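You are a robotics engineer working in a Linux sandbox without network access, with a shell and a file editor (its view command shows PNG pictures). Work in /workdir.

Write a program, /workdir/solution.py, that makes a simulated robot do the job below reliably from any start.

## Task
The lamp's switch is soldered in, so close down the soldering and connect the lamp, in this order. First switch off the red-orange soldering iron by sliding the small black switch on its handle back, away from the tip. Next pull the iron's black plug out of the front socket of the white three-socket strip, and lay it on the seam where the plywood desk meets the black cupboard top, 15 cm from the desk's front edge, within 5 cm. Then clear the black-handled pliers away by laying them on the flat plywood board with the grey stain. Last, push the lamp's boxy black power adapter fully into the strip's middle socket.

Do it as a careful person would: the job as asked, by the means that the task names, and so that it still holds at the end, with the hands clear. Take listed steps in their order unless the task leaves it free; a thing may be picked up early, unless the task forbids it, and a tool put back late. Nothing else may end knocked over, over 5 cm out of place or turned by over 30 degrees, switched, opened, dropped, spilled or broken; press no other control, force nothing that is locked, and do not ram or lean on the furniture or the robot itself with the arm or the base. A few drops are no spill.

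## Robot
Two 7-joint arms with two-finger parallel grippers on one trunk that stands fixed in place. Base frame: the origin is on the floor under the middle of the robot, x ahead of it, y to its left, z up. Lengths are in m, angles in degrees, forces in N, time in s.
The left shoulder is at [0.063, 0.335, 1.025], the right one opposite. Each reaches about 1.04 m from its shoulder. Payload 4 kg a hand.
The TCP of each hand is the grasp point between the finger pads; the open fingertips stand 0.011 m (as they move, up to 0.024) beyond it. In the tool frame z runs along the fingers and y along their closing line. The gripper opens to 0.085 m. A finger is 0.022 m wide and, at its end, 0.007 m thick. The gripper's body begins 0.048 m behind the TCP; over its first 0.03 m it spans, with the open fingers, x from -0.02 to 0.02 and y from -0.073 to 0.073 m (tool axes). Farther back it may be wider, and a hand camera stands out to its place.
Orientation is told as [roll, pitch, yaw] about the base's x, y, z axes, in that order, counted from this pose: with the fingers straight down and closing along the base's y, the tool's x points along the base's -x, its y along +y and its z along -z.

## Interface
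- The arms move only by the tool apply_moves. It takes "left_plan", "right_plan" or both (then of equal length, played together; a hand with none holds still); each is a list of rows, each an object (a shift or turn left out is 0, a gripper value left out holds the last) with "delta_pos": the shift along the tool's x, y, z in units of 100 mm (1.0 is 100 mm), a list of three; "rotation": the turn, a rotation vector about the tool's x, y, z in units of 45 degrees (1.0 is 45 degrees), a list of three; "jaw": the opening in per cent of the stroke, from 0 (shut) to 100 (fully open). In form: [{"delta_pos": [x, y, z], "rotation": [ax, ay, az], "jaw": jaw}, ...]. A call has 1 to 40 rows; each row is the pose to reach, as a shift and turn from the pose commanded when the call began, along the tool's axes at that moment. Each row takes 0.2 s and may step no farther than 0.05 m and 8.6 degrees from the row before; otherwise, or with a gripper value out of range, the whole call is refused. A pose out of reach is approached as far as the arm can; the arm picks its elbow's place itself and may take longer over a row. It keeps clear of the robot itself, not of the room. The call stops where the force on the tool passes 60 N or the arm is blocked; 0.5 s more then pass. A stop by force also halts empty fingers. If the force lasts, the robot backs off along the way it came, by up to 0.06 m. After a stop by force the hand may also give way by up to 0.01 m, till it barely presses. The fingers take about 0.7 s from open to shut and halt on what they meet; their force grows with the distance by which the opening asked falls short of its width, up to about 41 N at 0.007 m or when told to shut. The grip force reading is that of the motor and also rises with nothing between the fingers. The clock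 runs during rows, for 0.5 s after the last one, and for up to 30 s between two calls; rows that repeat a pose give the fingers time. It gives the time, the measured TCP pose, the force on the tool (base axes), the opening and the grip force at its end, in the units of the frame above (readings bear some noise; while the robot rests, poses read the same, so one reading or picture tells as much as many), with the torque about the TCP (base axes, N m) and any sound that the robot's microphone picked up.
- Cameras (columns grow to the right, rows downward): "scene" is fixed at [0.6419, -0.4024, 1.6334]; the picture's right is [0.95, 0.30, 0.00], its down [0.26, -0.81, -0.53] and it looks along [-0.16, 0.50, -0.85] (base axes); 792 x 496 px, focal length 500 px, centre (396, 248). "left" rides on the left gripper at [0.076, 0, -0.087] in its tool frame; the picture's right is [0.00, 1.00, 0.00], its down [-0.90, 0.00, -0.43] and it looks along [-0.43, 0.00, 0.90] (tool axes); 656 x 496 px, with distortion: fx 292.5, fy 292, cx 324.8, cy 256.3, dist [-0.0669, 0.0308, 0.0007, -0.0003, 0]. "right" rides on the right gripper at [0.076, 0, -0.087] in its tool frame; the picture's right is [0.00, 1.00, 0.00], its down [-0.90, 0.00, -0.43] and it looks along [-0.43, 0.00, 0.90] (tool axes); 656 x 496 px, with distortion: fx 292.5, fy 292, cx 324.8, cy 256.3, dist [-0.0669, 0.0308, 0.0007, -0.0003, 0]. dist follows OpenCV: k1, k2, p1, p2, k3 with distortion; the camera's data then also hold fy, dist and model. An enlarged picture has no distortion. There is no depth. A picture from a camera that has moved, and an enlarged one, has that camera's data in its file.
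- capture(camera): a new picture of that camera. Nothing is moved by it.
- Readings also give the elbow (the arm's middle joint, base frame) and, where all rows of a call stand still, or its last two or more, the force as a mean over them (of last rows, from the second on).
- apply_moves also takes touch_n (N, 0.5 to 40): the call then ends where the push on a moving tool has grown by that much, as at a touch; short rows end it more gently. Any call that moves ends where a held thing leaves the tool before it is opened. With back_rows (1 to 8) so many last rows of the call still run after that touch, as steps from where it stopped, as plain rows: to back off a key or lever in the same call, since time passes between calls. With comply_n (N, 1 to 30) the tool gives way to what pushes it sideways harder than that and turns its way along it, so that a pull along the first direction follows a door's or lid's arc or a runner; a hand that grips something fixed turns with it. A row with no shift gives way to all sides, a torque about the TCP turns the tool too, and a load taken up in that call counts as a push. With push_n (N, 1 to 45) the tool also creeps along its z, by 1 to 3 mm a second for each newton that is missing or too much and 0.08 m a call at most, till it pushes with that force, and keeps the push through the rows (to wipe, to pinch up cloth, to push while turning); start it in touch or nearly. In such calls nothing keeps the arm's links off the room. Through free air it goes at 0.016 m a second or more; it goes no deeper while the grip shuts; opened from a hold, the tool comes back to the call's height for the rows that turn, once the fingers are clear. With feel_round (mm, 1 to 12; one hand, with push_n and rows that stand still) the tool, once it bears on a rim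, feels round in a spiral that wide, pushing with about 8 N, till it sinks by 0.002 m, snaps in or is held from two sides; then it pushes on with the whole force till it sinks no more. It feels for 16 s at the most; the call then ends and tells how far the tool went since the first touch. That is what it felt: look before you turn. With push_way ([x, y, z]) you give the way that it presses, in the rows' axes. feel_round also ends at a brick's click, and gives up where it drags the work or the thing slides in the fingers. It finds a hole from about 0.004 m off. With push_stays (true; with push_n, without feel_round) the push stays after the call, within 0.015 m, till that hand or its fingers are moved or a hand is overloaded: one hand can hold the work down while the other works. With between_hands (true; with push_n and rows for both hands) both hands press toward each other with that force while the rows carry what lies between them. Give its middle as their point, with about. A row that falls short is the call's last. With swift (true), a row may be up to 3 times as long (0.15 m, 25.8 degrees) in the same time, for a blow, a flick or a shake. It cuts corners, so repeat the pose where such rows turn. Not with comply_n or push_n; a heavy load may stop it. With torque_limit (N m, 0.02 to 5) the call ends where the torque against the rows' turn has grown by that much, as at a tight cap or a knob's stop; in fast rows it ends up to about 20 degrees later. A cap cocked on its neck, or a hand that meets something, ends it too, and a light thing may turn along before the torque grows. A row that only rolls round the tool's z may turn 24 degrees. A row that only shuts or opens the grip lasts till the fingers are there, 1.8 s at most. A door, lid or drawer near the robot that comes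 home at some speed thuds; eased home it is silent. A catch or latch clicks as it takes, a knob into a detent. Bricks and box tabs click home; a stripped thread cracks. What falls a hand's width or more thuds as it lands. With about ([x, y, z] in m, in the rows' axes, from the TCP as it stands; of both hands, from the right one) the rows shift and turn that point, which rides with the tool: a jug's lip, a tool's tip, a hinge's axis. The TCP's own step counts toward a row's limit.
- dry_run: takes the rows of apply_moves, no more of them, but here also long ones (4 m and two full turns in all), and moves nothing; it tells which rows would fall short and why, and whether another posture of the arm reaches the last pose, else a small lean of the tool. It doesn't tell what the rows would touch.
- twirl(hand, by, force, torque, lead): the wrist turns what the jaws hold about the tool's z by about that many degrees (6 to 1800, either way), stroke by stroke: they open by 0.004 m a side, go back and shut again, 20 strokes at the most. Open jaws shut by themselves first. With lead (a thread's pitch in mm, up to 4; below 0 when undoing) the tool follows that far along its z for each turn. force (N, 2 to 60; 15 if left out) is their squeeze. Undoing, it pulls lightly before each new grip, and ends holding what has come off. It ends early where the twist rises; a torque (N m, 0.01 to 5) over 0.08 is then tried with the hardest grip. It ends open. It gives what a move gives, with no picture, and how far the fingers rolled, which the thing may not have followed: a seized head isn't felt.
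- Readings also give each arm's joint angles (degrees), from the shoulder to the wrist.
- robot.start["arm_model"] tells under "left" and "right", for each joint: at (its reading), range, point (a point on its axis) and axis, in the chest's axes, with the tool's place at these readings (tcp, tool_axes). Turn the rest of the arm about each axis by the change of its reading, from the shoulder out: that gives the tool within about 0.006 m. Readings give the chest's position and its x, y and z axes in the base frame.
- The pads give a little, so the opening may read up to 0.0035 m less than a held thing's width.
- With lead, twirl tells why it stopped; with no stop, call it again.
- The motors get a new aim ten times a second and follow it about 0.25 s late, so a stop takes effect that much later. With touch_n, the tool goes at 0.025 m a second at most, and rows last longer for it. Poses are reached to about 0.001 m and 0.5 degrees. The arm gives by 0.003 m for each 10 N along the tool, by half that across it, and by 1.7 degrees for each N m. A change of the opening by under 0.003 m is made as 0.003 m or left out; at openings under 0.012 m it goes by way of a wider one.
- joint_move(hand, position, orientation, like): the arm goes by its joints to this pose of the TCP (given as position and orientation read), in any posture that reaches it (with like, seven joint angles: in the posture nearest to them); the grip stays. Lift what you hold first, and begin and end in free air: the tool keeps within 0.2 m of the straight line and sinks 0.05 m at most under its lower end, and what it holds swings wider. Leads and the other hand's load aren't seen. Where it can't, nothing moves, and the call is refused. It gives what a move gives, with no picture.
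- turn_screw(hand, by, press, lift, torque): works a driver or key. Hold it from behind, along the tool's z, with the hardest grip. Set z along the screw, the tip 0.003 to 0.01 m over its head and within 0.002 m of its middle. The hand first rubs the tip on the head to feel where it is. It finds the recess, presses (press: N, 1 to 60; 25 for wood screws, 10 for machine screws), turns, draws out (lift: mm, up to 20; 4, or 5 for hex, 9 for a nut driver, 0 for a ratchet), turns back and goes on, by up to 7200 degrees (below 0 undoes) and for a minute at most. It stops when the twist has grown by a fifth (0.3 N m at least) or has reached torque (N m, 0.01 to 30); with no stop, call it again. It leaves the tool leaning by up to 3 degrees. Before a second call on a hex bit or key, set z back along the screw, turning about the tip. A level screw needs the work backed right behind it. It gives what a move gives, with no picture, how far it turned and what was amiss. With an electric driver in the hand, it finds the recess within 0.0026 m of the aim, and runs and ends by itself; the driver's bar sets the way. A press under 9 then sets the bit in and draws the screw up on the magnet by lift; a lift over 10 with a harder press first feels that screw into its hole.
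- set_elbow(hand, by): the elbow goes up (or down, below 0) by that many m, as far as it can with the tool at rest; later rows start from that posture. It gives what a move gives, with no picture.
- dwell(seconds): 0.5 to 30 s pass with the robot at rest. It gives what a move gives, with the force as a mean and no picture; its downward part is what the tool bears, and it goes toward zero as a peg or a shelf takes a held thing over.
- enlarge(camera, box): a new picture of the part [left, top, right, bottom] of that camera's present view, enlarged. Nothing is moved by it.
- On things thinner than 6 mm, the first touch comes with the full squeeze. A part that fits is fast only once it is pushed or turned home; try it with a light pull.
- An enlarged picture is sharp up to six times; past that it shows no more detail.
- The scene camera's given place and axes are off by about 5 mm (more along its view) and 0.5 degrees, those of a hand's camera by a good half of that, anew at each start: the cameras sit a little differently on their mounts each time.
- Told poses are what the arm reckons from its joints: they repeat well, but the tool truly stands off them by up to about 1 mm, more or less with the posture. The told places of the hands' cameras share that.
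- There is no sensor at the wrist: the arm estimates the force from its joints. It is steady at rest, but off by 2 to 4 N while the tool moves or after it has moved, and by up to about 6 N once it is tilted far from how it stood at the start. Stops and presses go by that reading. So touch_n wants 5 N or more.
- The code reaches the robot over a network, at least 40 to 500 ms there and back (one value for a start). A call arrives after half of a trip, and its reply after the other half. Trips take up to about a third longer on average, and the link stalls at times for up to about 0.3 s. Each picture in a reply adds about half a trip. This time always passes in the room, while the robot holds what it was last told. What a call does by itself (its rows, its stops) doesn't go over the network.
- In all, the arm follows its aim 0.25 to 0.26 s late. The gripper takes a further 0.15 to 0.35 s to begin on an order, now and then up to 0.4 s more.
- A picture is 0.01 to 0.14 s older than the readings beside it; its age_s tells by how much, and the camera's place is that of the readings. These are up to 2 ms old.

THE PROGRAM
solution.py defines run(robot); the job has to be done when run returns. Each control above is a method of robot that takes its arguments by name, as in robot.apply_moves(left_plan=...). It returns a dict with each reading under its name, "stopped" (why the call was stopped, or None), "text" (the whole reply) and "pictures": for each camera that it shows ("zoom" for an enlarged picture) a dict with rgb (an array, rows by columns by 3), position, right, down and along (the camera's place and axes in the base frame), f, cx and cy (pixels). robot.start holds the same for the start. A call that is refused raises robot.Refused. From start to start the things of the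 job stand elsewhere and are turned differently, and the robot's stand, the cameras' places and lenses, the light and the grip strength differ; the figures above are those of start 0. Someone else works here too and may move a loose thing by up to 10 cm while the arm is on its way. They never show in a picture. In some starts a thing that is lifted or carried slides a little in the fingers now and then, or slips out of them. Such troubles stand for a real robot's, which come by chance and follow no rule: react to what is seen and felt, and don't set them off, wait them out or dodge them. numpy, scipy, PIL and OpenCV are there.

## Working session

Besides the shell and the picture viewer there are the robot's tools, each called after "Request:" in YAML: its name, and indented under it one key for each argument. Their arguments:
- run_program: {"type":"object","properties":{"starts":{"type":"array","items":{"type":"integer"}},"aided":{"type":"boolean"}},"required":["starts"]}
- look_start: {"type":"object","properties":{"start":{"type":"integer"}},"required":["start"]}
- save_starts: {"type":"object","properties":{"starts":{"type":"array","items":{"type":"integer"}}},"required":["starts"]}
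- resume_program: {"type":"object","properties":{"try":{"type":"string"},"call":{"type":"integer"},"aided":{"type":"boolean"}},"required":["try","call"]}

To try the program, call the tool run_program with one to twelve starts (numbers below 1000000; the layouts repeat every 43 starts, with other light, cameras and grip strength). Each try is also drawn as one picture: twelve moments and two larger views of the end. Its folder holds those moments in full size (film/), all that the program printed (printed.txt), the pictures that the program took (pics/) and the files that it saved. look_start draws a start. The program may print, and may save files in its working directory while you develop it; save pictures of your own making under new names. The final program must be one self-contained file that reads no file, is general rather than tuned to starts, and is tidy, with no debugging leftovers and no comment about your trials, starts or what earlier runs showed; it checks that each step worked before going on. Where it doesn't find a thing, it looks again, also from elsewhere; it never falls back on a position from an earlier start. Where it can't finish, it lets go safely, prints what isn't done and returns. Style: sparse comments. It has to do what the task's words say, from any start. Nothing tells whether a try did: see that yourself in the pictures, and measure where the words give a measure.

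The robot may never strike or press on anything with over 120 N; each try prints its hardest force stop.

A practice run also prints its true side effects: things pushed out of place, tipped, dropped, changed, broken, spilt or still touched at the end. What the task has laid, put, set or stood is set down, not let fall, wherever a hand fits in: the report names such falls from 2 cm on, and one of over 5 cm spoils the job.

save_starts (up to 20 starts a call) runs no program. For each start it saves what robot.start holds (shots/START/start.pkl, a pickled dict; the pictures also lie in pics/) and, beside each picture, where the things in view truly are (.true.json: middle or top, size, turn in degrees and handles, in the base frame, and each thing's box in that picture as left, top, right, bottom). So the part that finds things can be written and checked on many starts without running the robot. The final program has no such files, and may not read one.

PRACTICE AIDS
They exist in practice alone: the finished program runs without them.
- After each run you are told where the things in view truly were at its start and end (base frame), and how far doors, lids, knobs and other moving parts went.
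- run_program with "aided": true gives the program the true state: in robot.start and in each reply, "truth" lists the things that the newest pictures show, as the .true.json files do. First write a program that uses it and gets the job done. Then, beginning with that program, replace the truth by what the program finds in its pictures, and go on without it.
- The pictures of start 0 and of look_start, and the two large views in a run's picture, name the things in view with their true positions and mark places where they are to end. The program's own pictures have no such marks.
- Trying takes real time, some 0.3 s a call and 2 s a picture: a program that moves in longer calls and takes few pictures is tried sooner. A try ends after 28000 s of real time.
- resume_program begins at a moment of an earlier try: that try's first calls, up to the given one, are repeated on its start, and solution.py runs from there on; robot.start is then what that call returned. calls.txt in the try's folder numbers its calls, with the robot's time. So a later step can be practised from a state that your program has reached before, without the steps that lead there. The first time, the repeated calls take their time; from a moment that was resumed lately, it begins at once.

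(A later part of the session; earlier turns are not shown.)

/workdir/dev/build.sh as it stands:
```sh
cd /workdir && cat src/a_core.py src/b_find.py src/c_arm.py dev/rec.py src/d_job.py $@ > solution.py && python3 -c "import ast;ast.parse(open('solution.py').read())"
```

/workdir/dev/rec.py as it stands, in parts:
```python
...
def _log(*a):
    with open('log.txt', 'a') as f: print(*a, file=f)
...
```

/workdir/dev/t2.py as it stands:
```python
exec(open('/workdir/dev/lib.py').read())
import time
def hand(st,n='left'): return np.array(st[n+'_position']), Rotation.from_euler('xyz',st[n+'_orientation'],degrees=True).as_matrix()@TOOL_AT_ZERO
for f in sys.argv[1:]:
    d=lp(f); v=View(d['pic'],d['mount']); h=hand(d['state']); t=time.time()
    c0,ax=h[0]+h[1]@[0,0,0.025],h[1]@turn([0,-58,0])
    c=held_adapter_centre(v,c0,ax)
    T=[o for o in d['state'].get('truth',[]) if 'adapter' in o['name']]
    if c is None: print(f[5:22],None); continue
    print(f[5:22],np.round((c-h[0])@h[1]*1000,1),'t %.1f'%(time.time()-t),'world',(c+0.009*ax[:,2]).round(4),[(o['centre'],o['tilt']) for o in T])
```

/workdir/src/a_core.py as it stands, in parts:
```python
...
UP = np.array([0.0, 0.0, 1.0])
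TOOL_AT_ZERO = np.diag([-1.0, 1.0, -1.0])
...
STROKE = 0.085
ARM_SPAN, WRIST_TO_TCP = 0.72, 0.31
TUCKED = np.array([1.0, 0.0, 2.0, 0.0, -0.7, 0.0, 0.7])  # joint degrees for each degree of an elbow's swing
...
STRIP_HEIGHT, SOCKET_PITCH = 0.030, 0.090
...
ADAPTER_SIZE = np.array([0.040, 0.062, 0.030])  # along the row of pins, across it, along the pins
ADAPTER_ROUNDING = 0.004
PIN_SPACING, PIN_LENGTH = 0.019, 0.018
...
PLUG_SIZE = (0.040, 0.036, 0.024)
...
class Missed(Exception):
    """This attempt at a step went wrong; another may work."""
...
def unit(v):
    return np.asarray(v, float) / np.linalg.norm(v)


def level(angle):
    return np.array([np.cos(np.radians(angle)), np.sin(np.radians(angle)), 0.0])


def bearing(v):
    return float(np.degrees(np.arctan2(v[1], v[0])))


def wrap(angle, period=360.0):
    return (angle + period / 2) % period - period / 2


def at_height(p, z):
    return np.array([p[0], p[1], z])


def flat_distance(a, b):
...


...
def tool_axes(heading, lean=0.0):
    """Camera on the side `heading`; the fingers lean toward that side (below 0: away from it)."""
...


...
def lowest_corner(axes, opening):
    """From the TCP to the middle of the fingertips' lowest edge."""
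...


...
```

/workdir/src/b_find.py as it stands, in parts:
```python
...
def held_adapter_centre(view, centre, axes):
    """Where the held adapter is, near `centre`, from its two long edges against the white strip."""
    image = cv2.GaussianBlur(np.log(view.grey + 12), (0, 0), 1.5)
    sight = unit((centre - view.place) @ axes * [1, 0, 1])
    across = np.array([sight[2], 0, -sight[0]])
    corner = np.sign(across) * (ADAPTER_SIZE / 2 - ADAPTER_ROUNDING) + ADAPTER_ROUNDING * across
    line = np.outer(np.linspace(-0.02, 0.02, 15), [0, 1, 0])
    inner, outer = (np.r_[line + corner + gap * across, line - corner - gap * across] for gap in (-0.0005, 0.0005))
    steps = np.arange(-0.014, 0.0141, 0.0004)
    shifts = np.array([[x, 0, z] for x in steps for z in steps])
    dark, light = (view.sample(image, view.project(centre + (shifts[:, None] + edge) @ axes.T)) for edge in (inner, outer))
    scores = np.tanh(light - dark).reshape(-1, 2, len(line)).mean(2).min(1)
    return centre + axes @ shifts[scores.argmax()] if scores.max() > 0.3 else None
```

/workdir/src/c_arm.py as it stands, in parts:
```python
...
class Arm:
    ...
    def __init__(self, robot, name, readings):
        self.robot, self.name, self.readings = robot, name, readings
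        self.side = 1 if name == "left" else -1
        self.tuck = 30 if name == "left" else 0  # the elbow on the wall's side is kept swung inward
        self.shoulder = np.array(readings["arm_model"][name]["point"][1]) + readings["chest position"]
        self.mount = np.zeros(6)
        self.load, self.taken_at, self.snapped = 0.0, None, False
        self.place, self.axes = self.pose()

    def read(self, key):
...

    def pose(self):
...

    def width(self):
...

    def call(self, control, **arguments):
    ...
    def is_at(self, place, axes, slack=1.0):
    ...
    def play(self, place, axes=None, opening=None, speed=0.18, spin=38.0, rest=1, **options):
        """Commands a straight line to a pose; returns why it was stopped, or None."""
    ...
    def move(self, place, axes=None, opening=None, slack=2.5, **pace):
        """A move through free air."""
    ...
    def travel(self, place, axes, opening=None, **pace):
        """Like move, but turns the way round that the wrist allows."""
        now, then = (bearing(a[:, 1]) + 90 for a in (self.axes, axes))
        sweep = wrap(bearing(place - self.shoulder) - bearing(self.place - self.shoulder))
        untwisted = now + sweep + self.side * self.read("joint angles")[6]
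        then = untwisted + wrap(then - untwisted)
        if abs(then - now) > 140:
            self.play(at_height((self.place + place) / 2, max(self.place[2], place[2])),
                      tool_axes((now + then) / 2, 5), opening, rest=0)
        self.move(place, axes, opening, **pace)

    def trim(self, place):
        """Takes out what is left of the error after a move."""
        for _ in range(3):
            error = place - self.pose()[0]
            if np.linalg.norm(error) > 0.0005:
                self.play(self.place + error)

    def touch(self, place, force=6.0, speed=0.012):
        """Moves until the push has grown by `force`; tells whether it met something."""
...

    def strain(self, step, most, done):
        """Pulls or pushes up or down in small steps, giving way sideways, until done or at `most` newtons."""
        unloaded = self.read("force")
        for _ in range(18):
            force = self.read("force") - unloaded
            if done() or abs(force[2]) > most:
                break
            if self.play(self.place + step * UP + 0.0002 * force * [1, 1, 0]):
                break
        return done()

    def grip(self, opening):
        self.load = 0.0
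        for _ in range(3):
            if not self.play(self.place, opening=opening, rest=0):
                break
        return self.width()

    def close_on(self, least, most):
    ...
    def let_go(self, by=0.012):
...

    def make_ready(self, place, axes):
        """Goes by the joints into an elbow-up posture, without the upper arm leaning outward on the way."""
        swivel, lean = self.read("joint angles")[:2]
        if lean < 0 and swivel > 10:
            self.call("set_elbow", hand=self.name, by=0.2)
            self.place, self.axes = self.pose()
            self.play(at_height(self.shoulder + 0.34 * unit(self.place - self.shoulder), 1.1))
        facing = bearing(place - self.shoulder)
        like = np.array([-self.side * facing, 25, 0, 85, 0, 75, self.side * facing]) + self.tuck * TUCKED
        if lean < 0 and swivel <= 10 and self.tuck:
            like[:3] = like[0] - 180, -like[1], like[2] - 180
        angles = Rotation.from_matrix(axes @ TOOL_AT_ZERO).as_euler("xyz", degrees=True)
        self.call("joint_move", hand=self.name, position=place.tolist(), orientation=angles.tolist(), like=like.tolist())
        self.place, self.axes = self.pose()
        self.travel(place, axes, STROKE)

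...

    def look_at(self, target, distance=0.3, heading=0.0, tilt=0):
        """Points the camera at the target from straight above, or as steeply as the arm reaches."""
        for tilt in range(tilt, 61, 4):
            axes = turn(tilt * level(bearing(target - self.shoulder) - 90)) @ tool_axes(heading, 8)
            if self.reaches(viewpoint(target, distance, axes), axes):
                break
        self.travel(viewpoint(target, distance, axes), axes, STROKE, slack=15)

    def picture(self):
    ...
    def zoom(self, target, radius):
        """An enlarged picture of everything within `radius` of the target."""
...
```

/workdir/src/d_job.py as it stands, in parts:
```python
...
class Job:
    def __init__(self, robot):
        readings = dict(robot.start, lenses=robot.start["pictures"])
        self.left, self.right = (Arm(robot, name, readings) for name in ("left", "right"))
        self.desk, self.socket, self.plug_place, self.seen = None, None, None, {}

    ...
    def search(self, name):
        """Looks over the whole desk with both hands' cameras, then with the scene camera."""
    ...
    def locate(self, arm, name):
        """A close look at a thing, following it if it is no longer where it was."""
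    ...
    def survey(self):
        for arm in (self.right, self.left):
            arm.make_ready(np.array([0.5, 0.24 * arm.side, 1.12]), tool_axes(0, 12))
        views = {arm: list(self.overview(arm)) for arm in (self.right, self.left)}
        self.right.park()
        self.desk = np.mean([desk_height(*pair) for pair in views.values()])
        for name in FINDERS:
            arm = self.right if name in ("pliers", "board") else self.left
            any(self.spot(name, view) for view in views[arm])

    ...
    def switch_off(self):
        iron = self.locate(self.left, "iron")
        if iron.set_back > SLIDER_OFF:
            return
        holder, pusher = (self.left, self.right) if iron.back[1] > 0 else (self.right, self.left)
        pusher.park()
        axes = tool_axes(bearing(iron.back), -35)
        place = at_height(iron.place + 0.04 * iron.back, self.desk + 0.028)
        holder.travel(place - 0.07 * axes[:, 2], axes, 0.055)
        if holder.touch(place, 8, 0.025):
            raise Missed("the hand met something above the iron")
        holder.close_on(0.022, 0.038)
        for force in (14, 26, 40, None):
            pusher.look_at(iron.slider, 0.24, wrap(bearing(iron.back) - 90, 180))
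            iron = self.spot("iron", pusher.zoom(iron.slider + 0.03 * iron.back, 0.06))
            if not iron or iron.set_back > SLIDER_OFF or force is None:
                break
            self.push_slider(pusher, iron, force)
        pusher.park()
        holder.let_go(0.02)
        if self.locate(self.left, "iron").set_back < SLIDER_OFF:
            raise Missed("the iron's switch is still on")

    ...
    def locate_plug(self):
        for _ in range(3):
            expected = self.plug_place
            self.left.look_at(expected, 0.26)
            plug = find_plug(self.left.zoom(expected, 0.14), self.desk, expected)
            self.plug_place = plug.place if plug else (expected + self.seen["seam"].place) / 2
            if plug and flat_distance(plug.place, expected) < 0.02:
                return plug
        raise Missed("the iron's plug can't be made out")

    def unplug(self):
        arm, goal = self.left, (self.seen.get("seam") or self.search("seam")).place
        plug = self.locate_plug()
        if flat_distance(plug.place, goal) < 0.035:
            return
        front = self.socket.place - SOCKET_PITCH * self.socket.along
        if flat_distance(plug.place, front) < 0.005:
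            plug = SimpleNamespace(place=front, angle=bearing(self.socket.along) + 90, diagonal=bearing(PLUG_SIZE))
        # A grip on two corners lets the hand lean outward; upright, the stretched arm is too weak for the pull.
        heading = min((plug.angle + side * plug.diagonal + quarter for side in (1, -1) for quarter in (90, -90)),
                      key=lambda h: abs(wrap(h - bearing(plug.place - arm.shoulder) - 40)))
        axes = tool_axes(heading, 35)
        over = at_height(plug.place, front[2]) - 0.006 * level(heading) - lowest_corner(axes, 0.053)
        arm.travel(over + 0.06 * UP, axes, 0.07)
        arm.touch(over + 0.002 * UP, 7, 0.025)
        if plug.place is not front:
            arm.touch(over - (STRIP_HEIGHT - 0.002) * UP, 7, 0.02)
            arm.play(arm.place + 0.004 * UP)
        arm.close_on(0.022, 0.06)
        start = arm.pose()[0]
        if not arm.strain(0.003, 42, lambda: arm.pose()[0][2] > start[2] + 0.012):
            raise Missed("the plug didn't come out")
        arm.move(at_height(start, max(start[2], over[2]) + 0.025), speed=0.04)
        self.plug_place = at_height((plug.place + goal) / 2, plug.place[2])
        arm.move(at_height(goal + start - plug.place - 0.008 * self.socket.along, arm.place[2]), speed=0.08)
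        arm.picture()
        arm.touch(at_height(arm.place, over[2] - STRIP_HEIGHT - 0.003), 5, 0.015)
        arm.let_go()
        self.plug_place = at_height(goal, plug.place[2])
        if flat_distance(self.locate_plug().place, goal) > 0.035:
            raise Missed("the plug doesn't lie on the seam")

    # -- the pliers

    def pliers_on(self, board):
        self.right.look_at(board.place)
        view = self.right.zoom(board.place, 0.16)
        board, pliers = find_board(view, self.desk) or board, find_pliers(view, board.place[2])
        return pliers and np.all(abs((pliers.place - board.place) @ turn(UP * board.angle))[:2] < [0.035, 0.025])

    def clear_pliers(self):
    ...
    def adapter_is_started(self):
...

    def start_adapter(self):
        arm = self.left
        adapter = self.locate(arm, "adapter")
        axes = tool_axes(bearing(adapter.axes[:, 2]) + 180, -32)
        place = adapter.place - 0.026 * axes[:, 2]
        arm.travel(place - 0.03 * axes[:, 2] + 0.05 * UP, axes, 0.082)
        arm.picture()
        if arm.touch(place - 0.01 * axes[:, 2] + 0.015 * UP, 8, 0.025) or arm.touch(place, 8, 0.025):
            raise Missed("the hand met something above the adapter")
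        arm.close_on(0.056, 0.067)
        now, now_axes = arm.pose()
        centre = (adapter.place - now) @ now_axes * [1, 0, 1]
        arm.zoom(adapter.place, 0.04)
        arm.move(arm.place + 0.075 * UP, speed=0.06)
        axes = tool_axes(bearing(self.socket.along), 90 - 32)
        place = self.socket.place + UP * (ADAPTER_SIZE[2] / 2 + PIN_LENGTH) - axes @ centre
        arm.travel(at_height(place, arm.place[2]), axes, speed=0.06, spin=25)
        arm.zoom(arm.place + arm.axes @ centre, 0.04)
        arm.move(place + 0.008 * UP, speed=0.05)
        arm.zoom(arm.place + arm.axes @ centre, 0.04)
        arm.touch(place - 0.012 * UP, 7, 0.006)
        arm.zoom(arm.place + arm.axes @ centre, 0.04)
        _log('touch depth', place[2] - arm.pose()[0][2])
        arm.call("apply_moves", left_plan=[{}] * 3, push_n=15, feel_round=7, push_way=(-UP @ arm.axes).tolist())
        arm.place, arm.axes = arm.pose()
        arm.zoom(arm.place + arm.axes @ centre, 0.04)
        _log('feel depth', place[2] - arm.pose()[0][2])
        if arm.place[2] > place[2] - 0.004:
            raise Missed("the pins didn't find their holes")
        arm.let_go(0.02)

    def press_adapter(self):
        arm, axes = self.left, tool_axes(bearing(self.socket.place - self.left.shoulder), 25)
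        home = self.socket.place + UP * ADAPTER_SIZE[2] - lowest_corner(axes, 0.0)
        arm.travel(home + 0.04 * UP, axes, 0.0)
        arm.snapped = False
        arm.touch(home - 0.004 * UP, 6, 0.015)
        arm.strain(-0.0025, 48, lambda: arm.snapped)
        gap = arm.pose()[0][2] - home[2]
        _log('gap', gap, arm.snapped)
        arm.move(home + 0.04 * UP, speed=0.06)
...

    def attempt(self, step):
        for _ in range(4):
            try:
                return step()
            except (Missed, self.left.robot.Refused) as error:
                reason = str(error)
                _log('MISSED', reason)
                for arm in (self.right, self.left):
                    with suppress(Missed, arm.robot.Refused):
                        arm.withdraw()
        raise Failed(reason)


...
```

```bash
cd /workdir && python3 - <<'E'
p='src/a_core.py'; s=open(p).read()
s=s.replace("ADAPTER_ROUNDING = 0.004","ADAPTER_ROUNDING = 0.005")
open(p,'w').write(s)
p='src/b_find.py'; s=open(p).read()
s=s.replace("if scores.max() > 0.3 else None","if scores.max() > 0.2 else None")
open(p,'w').write(s)

p='src/c_arm.py'; s=open(p).read()
s=s.replace('''        self.mount = np.zeros(6)
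''','''        self.home = np.array([0.5, 0.3 * self.side, 1.1]), tool_axes(0, 12)
        self.mount = np.zeros(6)
''')
s=s.replace('''        """Like move, but turns the way round that the wrist allows."""
''','''        """Like move, but minds the elbow and turns the way round that the wrist allows."""
        if self.tuck and not self.swing_elbow(20, 50) and not self.load:
            self.play(at_height(self.place, max(self.place[2], 1.0)))
            self.make_ready()
''')
s=s.replace('''    def trim(self, place):''','''    def swing_elbow(self, least, most):
        """Brings the elbow to between these angles inward of its highest place; fails if it stands outward."""
        place, axes = self.pose()
        line = unit(place - WRIST_TO_TCP * axes[:, 2] - self.shoulder)
        up = unit(UP - line[2] * line)
        elbow = [up, self.side * np.cross(line, up)] @ (self.read("elbow") - self.shoulder)
        if bearing(elbow) > 2 and not least < bearing(elbow) < most:
            rise = np.linalg.norm(elbow) * np.cos(np.radians((least + most) / 2)) - elbow[0]
            with suppress(self.robot.Refused):
                self.call("set_elbow", hand=self.name, by=float(rise * up[2]))
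        return bearing(elbow) > 2

    def trim(self, place):''')
a=s.index('    def strain('); b=s.index('    def grip(')
s=s[:a]+'''    def pull_up(self, by, most=42.0):
        """Pulls in small steps, giving way sideways; tells whether the hand has risen that far."""
        unloaded, height = self.read("force"), self.pose()[0][2] + by
        for _ in range(18):
            force = self.read("force") - unloaded
            if self.pose()[0][2] > height or -force[2] > most:
                break
            if self.play(self.place + 0.003 * UP + 0.0002 * force * [1, 1, 0]):
                break
        return self.pose()[0][2] > height

    def fingertip(self):
        place, axes = self.pose()
        return place + lowest_corner(axes, self.width())

'''+s[b:]
a=s.index('    def make_ready('); b=s.index('    def look_at(')
s=s[:a]+'''    def make_ready(self):
        """Goes home by the joints, elbow up, without the upper arm leaning outward on the way."""
        (place, axes), (swivel, lean) = self.home, self.read("joint angles")[:2]
        if lean < 0 and swivel > 10:
            self.call("set_elbow", hand=self.name, by=0.2)
            self.place, self.axes = self.pose()
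            self.play(at_height(self.shoulder + 0.34 * unit(self.place - self.shoulder), place[2]))
        facing = bearing(place - self.shoulder)
        like = np.array([-self.side * facing, 25, 0, 85, 0, 75, self.side * facing]) + self.tuck * TUCKED
        if lean < 0 and swivel <= 10 and self.tuck:
            like[:3] = like[0] - 180, -like[1], like[2] - 180
        angles = Rotation.from_matrix(axes @ TOOL_AT_ZERO).as_euler("xyz", degrees=True)
        self.call("joint_move", hand=self.name, position=place.tolist(), orientation=angles.tolist(), like=like.tolist())
        self.place, self.axes = self.pose()
        self.move(place, axes, STROKE)

    def park(self):
        if not self.is_at(*self.home, 3):
            self.travel(*self.home, STROKE)

'''+s[b:]
open(p,'w').write(s)

p='src/d_job.py'; s=open(p).read()
s=s.replace("arm.make_ready(np.array([0.5, 0.24 * arm.side, 1.12]), tool_axes(0, 12))","arm.make_ready()")
s=s.replace('''        holder.travel(place - 0.07 * axes[:, 2], axes, 0.055)
''','''        holder.travel(place - 0.07 * axes[:, 2], axes, 0.055)
        holder.swing_elbow(6, 18)
''')
s=s.replace("self.desk, self.socket, self.plug_place, self.seen = None, None, None, {}","self.desk, self.socket, self.plug_place, self.plug_is_loose, self.seen = None, None, None, False, {}")
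a=s.index('    def unplug(self)'); b=s.index('    # -- the pliers')
s=s[:a]+'''    def unplug(self):
        goal = (self.seen.get("seam") or self.search("seam")).place
        plug, front = self.locate_plug(), self.socket.place - SOCKET_PITCH * self.socket.along
        if flat_distance(plug.place, front) < 0.006:
            if not self.plug_is_loose:
                self.loosen_plug(front)
            self.lay_plug(front + 0.01 * UP, bearing(self.socket.along) + 90, goal)
        elif flat_distance(plug.place, goal) > 0.04:
            self.lay_plug(at_height(plug.place, self.desk + 0.012), plug.angle, goal)
        else:
            return
        if flat_distance(self.locate_plug().place, goal) > 0.04:
            raise Missed("the plug doesn't lie on the seam")

    def loosen_plug(self, front):
        """Upright, the stretched arm is too weak for the pull; a grip on two corners lets the hand lean outward."""
        arm, heading = self.left, bearing(self.socket.along) + bearing(PLUG_SIZE)
        axes = tool_axes(heading, 35)
        place = front + 0.002 * UP - 0.006 * level(heading) - lowest_corner(axes, 0.053)
        arm.travel(place + 0.06 * UP, axes, 0.07)
        arm.touch(place, 7, 0.025)
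        arm.close_on(0.034, 0.06)
        seated = arm.pose()[0]
        if not arm.pull_up(0.009):
            raise Missed("the plug didn't come loose")
        self.plug_is_loose = True
        arm.play(at_height(arm.place + seated - arm.pose()[0], arm.place[2]))
        arm.touch(arm.place + (seated[2] + 0.011 - arm.pose()[0][2]) * UP, 6)
        arm.picture()
        arm.let_go()

    def lay_plug(self, tips, heading, goal):
        """Takes the plug by its flat sides, with the fingertips at `tips`, and sets it down on the seam."""
        arm, axes = self.left, tool_axes(90 + wrap(heading - 90, 180))
        place = tips - lowest_corner(axes, PLUG_SIZE[1])
        arm.travel(place + 0.05 * UP, axes, 0.06)
        arm.picture()
        arm.touch(place, 7, 0.02)
        arm.close_on(0.022, 0.05)
        if not arm.pull_up(0.009):
            self.plug_is_loose = False
            raise Missed("the plug didn't come out")
        arm.move(place + 0.022 * UP, speed=0.04)
        self.plug_place = (tips + goal) / 2
        axes = tool_axes(bearing(self.socket.along) + 90)
        arm.move(at_height(goal - 0.005 * self.socket.along, arm.place[2]), axes, speed=0.08)
        arm.picture()
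        self.plug_place = goal
        arm.touch(goal + 0.003 * UP - lowest_corner(axes, PLUG_SIZE[1]), 5, 0.015)
        arm.let_go()

'''+s[b:]
s=s.replace('''            self.left.look_at(expected, 0.26)
            plug = find_plug''','''            expected = at_height(expected, self.desk + 0.042)
            self.left.look_at(expected, 0.26)
            plug = find_plug''')
a=s.index('    def start_adapter'); b=s.index('    def attempt')
s=s[:a]+'''    def start_adapter(self):
        arm = self.left
        adapter = self.locate(arm, "adapter")
        axes = tool_axes(bearing(adapter.axes[:, 2]) + 180, -32)
        place = adapter.place - 0.025 * axes[:, 2]
        arm.travel(place - 0.03 * axes[:, 2] + 0.05 * UP, axes, 0.082)
        arm.picture()
        if arm.touch(place - 0.01 * axes[:, 2] + 0.015 * UP, 8, 0.025) or arm.touch(place, 8, 0.025):
            raise Missed("the hand met something above the adapter")
        arm.close_on(0.056, 0.067)
        arm.snapped = False
        arm.move(arm.place + 0.075 * UP, speed=0.06)
        upright, axes = tool_axes(bearing(self.socket.along)), tool_axes(bearing(self.socket.along), 90 - 32)
        centre = self.socket.place + UP * (ADAPTER_SIZE[2] / 2 + PIN_LENGTH)
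        place = centre - 0.025 * axes[:, 2]
        arm.travel(at_height(place, arm.place[2]), axes, speed=0.06, spin=25)
        arm.move(place + 0.025 * UP, speed=0.05)
        held = held_adapter_centre(arm.zoom(centre + 0.025 * UP, 0.045), centre + 0.025 * UP, upright)
        _log('NOTE held', None if held is None else ((held - centre - 0.025 * UP) * 1000).round(1))
        if held is not None:
            place = arm.place + centre - held
        arm.move(place + 0.008 * UP, speed=0.05)
        arm.touch(place - 0.012 * UP, 7, 0.006)
        _log('touch depth', place[2] - arm.pose()[0][2])
        arm.call("apply_moves", left_plan=[{}] * 3, push_n=15, feel_round=9, push_way=(-UP @ arm.axes).tolist())
        arm.place, arm.axes = arm.pose()
        arm.zoom(centre, 0.04)
        _log('feel depth', place[2] - arm.pose()[0][2])
        if arm.place[2] > place[2] - 0.005:
            raise Missed("the pins didn't find their holes")
        arm.let_go(0.02)

    def press_adapter(self):
        """Presses on the adapter's back, keeping the fingertips over its middle while the arm bends."""
        arm, axes = self.left, tool_axes(bearing(self.socket.place - self.left.shoulder), 25)
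        top = self.socket.place + UP * ADAPTER_SIZE[2]
        place = top - lowest_corner(axes, 0.0)
        arm.travel(place + 0.04 * UP, axes, 0.0)
        arm.move(place + 0.02 * UP)
        arm.trim(place + 0.02 * UP)
        unloaded = arm.read("force")[2]
        arm.touch(arm.place - 0.024 * UP, 6, 0.015)
        for _ in range(20):
            force, gap = arm.read("force")[2] - unloaded, arm.fingertip()[2] - top[2]
            if force > (30 if arm.snapped else 48):
                break
            if arm.play(arm.place - 0.003 * UP + (top - arm.fingertip()) * [1, 1, 0]):
                break
        _log('gap', gap, force, arm.snapped)
        arm.move(place + 0.04 * UP, speed=0.06)
        if abs(gap) > (0.004 if arm.snapped else 0.001):
            raise Missed("the adapter isn't fully in")
        if not self.adapter_is_started():
            raise Missed("the adapter doesn't stand in the socket")

'''+s[b:]
open(p,'w').write(s)
E
sh dev/build.sh; python3 dev/t2.py runs/019_start{3,8,10}/v02[67]*
```

```text
019_start3/v026_p [-0.  -0.  28.8] t 0.0 world [0.799  0.3601 0.8455] [([0.798, 0.36, 0.846], 2)]
019_start3/v027_p [-0.8 -0.  29.7] t 0.0 world [0.8003 0.36   0.8122] [([0.799, 0.36, 0.814], 2)]
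019_start8/v026_p [ 1.1 -0.  26.7] t 0.0 world [0.7449 0.36   0.8456] [([0.745, 0.36, 0.846], 1)]
019_start8/v027_p [ 1.1  0.  27.6] t 0.0 world [0.7456 0.3599 0.8126] [([0.746, 0.36, 0.814], 1)]
019_start10/v026_ [-0.1 -0.  25.6] t 0.0 world [0.7943 0.2591 0.8445] [([0.795, 0.259, 0.844], 1)]
019_start10/v027_ [ 0.1  0.  25.9] t 0.0 world [0.7946 0.259  0.8135] [([0.795, 0.259, 0.813], 1)]
```

Request:
run_program:
  starts: [12,3,30,13]
  aided: true

```text
start 12: the program ran to its end; ended at 308 s after 163 calls; force stops 0; side effects: none; picture: runs/023_start12/film.png
truly, at the start (base frame, m): soldering iron switch middle [0.418, 0.046, 0.784], slid to 0.007 (shut 0.0, open 0.007); soldering iron plug middle [0.605, 0.36, 0.783], turned 180.0 degrees; flat-nose pliers middle [0.523, -0.199, 0.756], turned -90.0 degrees; plywood offcut middle [0.68, 0.12, 0.759], turned -90.0 degrees; lamp power adapter middle [0.466, 0.325, 0.77], turned -58.0 degrees; socket middle [0.695, 0.36, 0.776], turned 180.0 degrees; wired switch rocker middle [0.392, -0.129, 0.765], turned to -8.0 degrees (shut -8.0, open 8.0); wired rocker switch middle [0.398, -0.122, 0.759], turned -36.0 degrees; switch wire middle [0.435, -0.094, 0.755]; lamp return wire middle [0.433, -0.089, 0.754]; threaded heat-shrink sleeve middle [0.459, -0.09, 0.757], turned -147.0 degrees; threaded heat-shrink sleeve middle [0.455, -0.086, 0.753], turned -164.0 degrees; lamp lead fork middle [0.477, -0.071, 0.756], turned -131.0 degrees; supply return wire middle [0.381, -0.107, 0.737]; soldering iron middle [0.42, 0.061, 0.766], turned -96.0 degrees; soldering iron cord middle [0.526, 0.486, 0.757]
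truly, at the end (base frame, m): soldering iron switch middle [0.419, 0.053, 0.784], slid to -0.0 (shut 0.0, open 0.007); soldering iron plug middle [0.548, 0.29, 0.771], turned 177.0 degrees; flat-nose pliers middle [0.653, 0.125, 0.774], turned -9.0 degrees; plywood offcut middle [0.68, 0.12, 0.759], turned -90.0 degrees; lamp power adapter middle [0.695, 0.36, 0.786], turned 0.0 degrees; socket middle [0.695, 0.36, 0.776], turned 180.0 degrees; spare rocker switch middle [0.556, -0.4, 0.76], turned -65.0 degrees; wooden stick middle [0.46, -0.39, 0.752], turned -76.0 degrees; soldering iron cord middle [0.518, 0.456, 0.756]; wired switch rocker middle [0.394, -0.131, 0.766], turned to -8.0 degrees (shut -8.0, open 8.0); wired rocker switch middle [0.398, -0.123, 0.759], turned -35.0 degrees; soldering iron rest middle [0.7, -0.321, 0.777], turned -86.0 degrees; supply lead middle [0.471, 0.132, 0.74]; threaded heat-shrink sleeve middle [0.459, -0.09, 0.755], turned -149.0 degrees; switch wire middle [0.435, -0.094, 0.754]; lamp return wire middle [0.434, -0.09, 0.756]
truly, parts that move: soldering iron switch slides from 0 (shut) to 7 (open) mm: 7 at the start, -0 to 7 on the way, -0 at the end; wired switch rocker turns from -8 (shut) to 8 (open) degrees: -8 at the start, -8 to -8 on the way, -8 at the end; pliers handle turns from 0 (shut) to 44 (open) degrees: 41 at the start, 41 to 41.5 on the way, 41.3 at the end; spare switch rocker turns from -8 (shut) to 8 (open) degrees: -8 at the start, -8 to -8 on the way, -8 at the end; heat gun switch slides from 0 (shut) to 9 (open) mm: 0 at the start, 0 to 0 on the way, 0 at the end; pine drawer slides from 0 (shut) to 360 (open) mm: 0 at the start, 0 to 0 on the way, 0 at the end

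start 3: the program ran to its end; ended at 275 s after 166 calls; force stops 0; side effects: none; picture: runs/023_start3/film.png
truly, at the start (base frame, m): soldering iron switch middle [0.518, 0.046, 0.784], slid to 0.007 (shut 0.0, open 0.007); soldering iron plug middle [0.705, 0.36, 0.783], turned 180.0 degrees; flat-nose pliers middle [0.623, -0.199, 0.756], turned -90.0 degrees; plywood offcut middle [0.78, 0.12, 0.759], turned -90.0 degrees; lamp power adapter middle [0.566, 0.325, 0.77], turned -58.0 degrees; socket middle [0.795, 0.36, 0.776], turned 180.0 degrees; soldering iron cord middle [0.626, 0.486, 0.757]; wired switch rocker middle [0.492, -0.129, 0.765], turned to -8.0 degrees (shut -8.0, open 8.0); wired rocker switch middle [0.498, -0.122, 0.759], turned -36.0 degrees; soldering iron middle [0.52, 0.061, 0.766], turned -96.0 degrees; supply return wire middle [0.481, -0.107, 0.737]; lamp return wire middle [0.533, -0.089, 0.754]; switch wire middle [0.535, -0.094, 0.755]; threaded heat-shrink sleeve middle [0.479, -0.125, 0.732], turned 165.0 degrees; threaded heat-shrink sleeve middle [0.559, -0.09, 0.757], turned -147.0 degrees; threaded heat-shrink sleeve middle [0.555, -0.086, 0.753], turned -164.0 degrees
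truly, at the end (base frame, m): soldering iron switch middle [0.52, 0.053, 0.784], slid to -0.0 (shut 0.0, open 0.007); soldering iron plug middle [0.655, 0.288, 0.771], turned -179.0 degrees; flat-nose pliers middle [0.756, 0.12, 0.774], turned -8.0 degrees; plywood offcut middle [0.78, 0.12, 0.759], turned -90.0 degrees; lamp power adapter middle [0.795, 0.36, 0.786], turned 0.0 degrees; socket middle [0.795, 0.36, 0.776], turned 180.0 degrees; wooden stick middle [0.56, -0.39, 0.752], turned -76.0 degrees; wired switch rocker middle [0.492, -0.129, 0.765], turned to -8.0 degrees (shut -8.0, open 8.0); wired rocker switch middle [0.498, -0.123, 0.759], turned -36.0 degrees; spare switch rocker middle [0.647, -0.404, 0.762], turned to -8.0 degrees (shut -8.0, open 8.0); spare rocker switch middle [0.656, -0.4, 0.76], turned -65.0 degrees; soldering iron cord middle [0.62, 0.456, 0.756]; soldering iron middle [0.521, 0.06, 0.766], turned -97.0 degrees; switch wire middle [0.535, -0.094, 0.755]; lamp return wire middle [0.533, -0.089, 0.756]; supply lead middle [0.571, 0.131, 0.738]
truly, parts that move: soldering iron switch slides from 0 (shut) to 7 (open) mm: 7 at the start, -0 to 7 on the way, -0 at the end; wired switch rocker turns from -8 (shut) to 8 (open) degrees: -8 at the start, -8 to -8 on the way, -8 at the end; pliers handle turns from 0 (shut) to 44 (open) degrees: 41 at the start, 40.8 to 41 on the way, 40.9 at the end; spare switch rocker turns from -8 (shut) to 8 (open) degrees: -8 at the start, -8 to -8 on the way, -8 at the end; heat gun switch slides from 0 (shut) to 9 (open) mm: 0 at the start, 0 to 0 on the way, 0 at the end

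start 30: the program ran to its end; ended at 377 s after 188 calls; force stops 0; side effects: none; picture: runs/023_start30/film.png
truly, at the start (base frame, m): soldering iron switch middle [0.468, -0.054, 0.784], slid to 0.007 (shut 0.0, open 0.007); soldering iron plug middle [0.655, 0.26, 0.783], turned -180.0 degrees; flat-nose pliers middle [0.574, -0.299, 0.756], turned -90.0 degrees; plywood offcut middle [0.73, 0.02, 0.759], turned -90.0 degrees; lamp power adapter middle [0.516, 0.225, 0.77], turned -58.0 degrees; socket middle [0.745, 0.26, 0.776], turned 180.0 degrees; wired rocker switch middle [0.448, -0.222, 0.759], turned -36.0 degrees; switch wire middle [0.485, -0.194, 0.755]; lamp return wire middle [0.483, -0.189, 0.754]; threaded heat-shrink sleeve middle [0.509, -0.189, 0.757], turned -147.0 degrees; wooden stick middle [0.51, -0.49, 0.752], turned -76.0 degrees
truly, at the end (base frame, m): soldering iron switch middle [0.469, -0.047, 0.784], slid to 0.0 (shut 0.0, open 0.007); soldering iron plug middle [0.601, 0.188, 0.771], turned 178.0 degrees; flat-nose pliers middle [0.707, 0.03, 0.774], turned -10.0 degrees; plywood offcut middle [0.73, 0.02, 0.759], turned -90.0 degrees; lamp power adapter middle [0.745, 0.26, 0.786], turned 0.0 degrees; socket middle [0.745, 0.26, 0.776], turned 180.0 degrees; wired switch rocker middle [0.445, -0.232, 0.766], turned to -8.0 degrees (shut -8.0, open 8.0); wired rocker switch middle [0.449, -0.224, 0.759], turned -34.0 degrees; soldering iron cord middle [0.569, 0.356, 0.756]; switch wire middle [0.485, -0.194, 0.754]; threaded heat-shrink sleeve middle [0.509, -0.19, 0.755], turned -149.0 degrees; lamp return wire middle [0.484, -0.189, 0.756]; threaded heat-shrink sleeve middle [0.505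, -0.186, 0.752], turned -166.0 degrees; lamp lead fork middle [0.527, -0.172, 0.755], turned -131.0 degrees; loose heat-shrink sleeve middle [0.613, -0.156, 0.752], turned -18.0 degrees; wooden stick middle [0.51, -0.49, 0.752], turned -76.0 degrees
truly, parts that move: soldering iron switch slides from 0 (shut) to 7 (open) mm: 7 at the start, -0 to 7 on the way, 0 at the end; pliers handle turns from 0 (shut) to 44 (open) degrees: 41 at the start, 41 to 43.2 on the way, 42.2 at the end; wired switch rocker turns from -8 (shut) to 8 (open) degrees: -8 at the start, -8 to -8 on the way, -8 at the end; heat gun switch slides from 0 (shut) to 9 (open) mm: 0 at the start, 0 to 0 on the way, 0 at the end; spare switch rocker turns from -8 (shut) to 8 (open) degrees: -8 at the start, -8 to -8 on the way, -8 at the end

start 13: the program ran to its end; ended at 287 s after 173 calls; force stops 0; side effects: none; picture: runs/023_start13/film.png
truly, at the start (base frame, m): soldering iron switch middle [0.518, -0.004, 0.784], slid to 0.007 (shut 0.0, open 0.007); soldering iron plug middle [0.705, 0.31, 0.783], turned -180.0 degrees; flat-nose pliers middle [0.624, -0.249, 0.756], turned -90.0 degrees; plywood offcut middle [0.78, 0.07, 0.759], turned -90.0 degrees; lamp power adapter middle [0.566, 0.275, 0.77], turned -58.0 degrees; socket middle [0.795, 0.31, 0.776], turned 180.0 degrees; wired switch rocker middle [0.492, -0.179, 0.765], turned to -8.0 degrees (shut -8.0, open 8.0); wired rocker switch middle [0.498, -0.172, 0.759], turned -36.0 degrees; switch wire middle [0.535, -0.144, 0.755]; lamp return wire middle [0.533, -0.139, 0.754]; threaded heat-shrink sleeve middle [0.559, -0.139, 0.757], turned -147.0 degrees; threaded heat-shrink sleeve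 middle [0.555, -0.135, 0.753], turned -164.0 degrees; switch feed wire middle [0.487, -0.173, 0.741]; supply return wire middle [0.481, -0.157, 0.737]; lamp lead fork middle [0.577, -0.121, 0.756], turned -131.0 degrees; soldering iron middle [0.52, 0.011, 0.766], turned -96.0 degrees
truly, at the end (base frame, m): soldering iron switch middle [0.519, 0.003, 0.784], slid to -0.0 (shut 0.0, open 0.007); soldering iron plug middle [0.657, 0.234, 0.771], turned -178.0 degrees; flat-nose pliers middle [0.757, 0.069, 0.774], turned -9.0 degrees; plywood offcut middle [0.78, 0.07, 0.759], turned -90.0 degrees; lamp power adapter middle [0.795, 0.31, 0.786], turned 0.0 degrees; socket middle [0.795, 0.31, 0.776], turned 180.0 degrees; wired switch rocker middle [0.493, -0.18, 0.765], turned to -8.0 degrees (shut -8.0, open 8.0); wired rocker switch middle [0.498, -0.173, 0.759], turned -35.0 degrees; wooden stick middle [0.56, -0.44, 0.752], turned -76.0 degrees; switch wire middle [0.535, -0.144, 0.754]; lamp return wire middle [0.533, -0.14, 0.755]; soldering iron cord middle [0.62, 0.404, 0.756]; supply return wire middle [0.477, -0.156, 0.745]; threaded heat-shrink sleeve middle [0.559, -0.14, 0.755], turned -147.0 degrees; threaded heat-shrink sleeve middle [0.555, -0.136, 0.752], turned -165.0 degrees; lamp lead fork middle [0.577, -0.122, 0.754], turned -131.0 degrees
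truly, parts that move: soldering iron switch slides from 0 (shut) to 7 (open) mm: 7 at the start, -0 to 7 on the way, -0 at the end; wired switch rocker turns from -8 (shut) to 8 (open) degrees: -8 at the start, -8 to -8 on the way, -8 at the end; pliers handle turns from 0 (shut) to 44 (open) degrees: 41 at the start, 41 to 41.6 on the way, 41.6 at the end; heat gun switch slides from 0 (shut) to 9 (open) mm: 0 at the start, 0 to 0 on the way, 0 at the end; pine drawer slides from 0 (shut) to 360 (open) mm: 0 at the start, 0 to 0 on the way, 0 at the end
```

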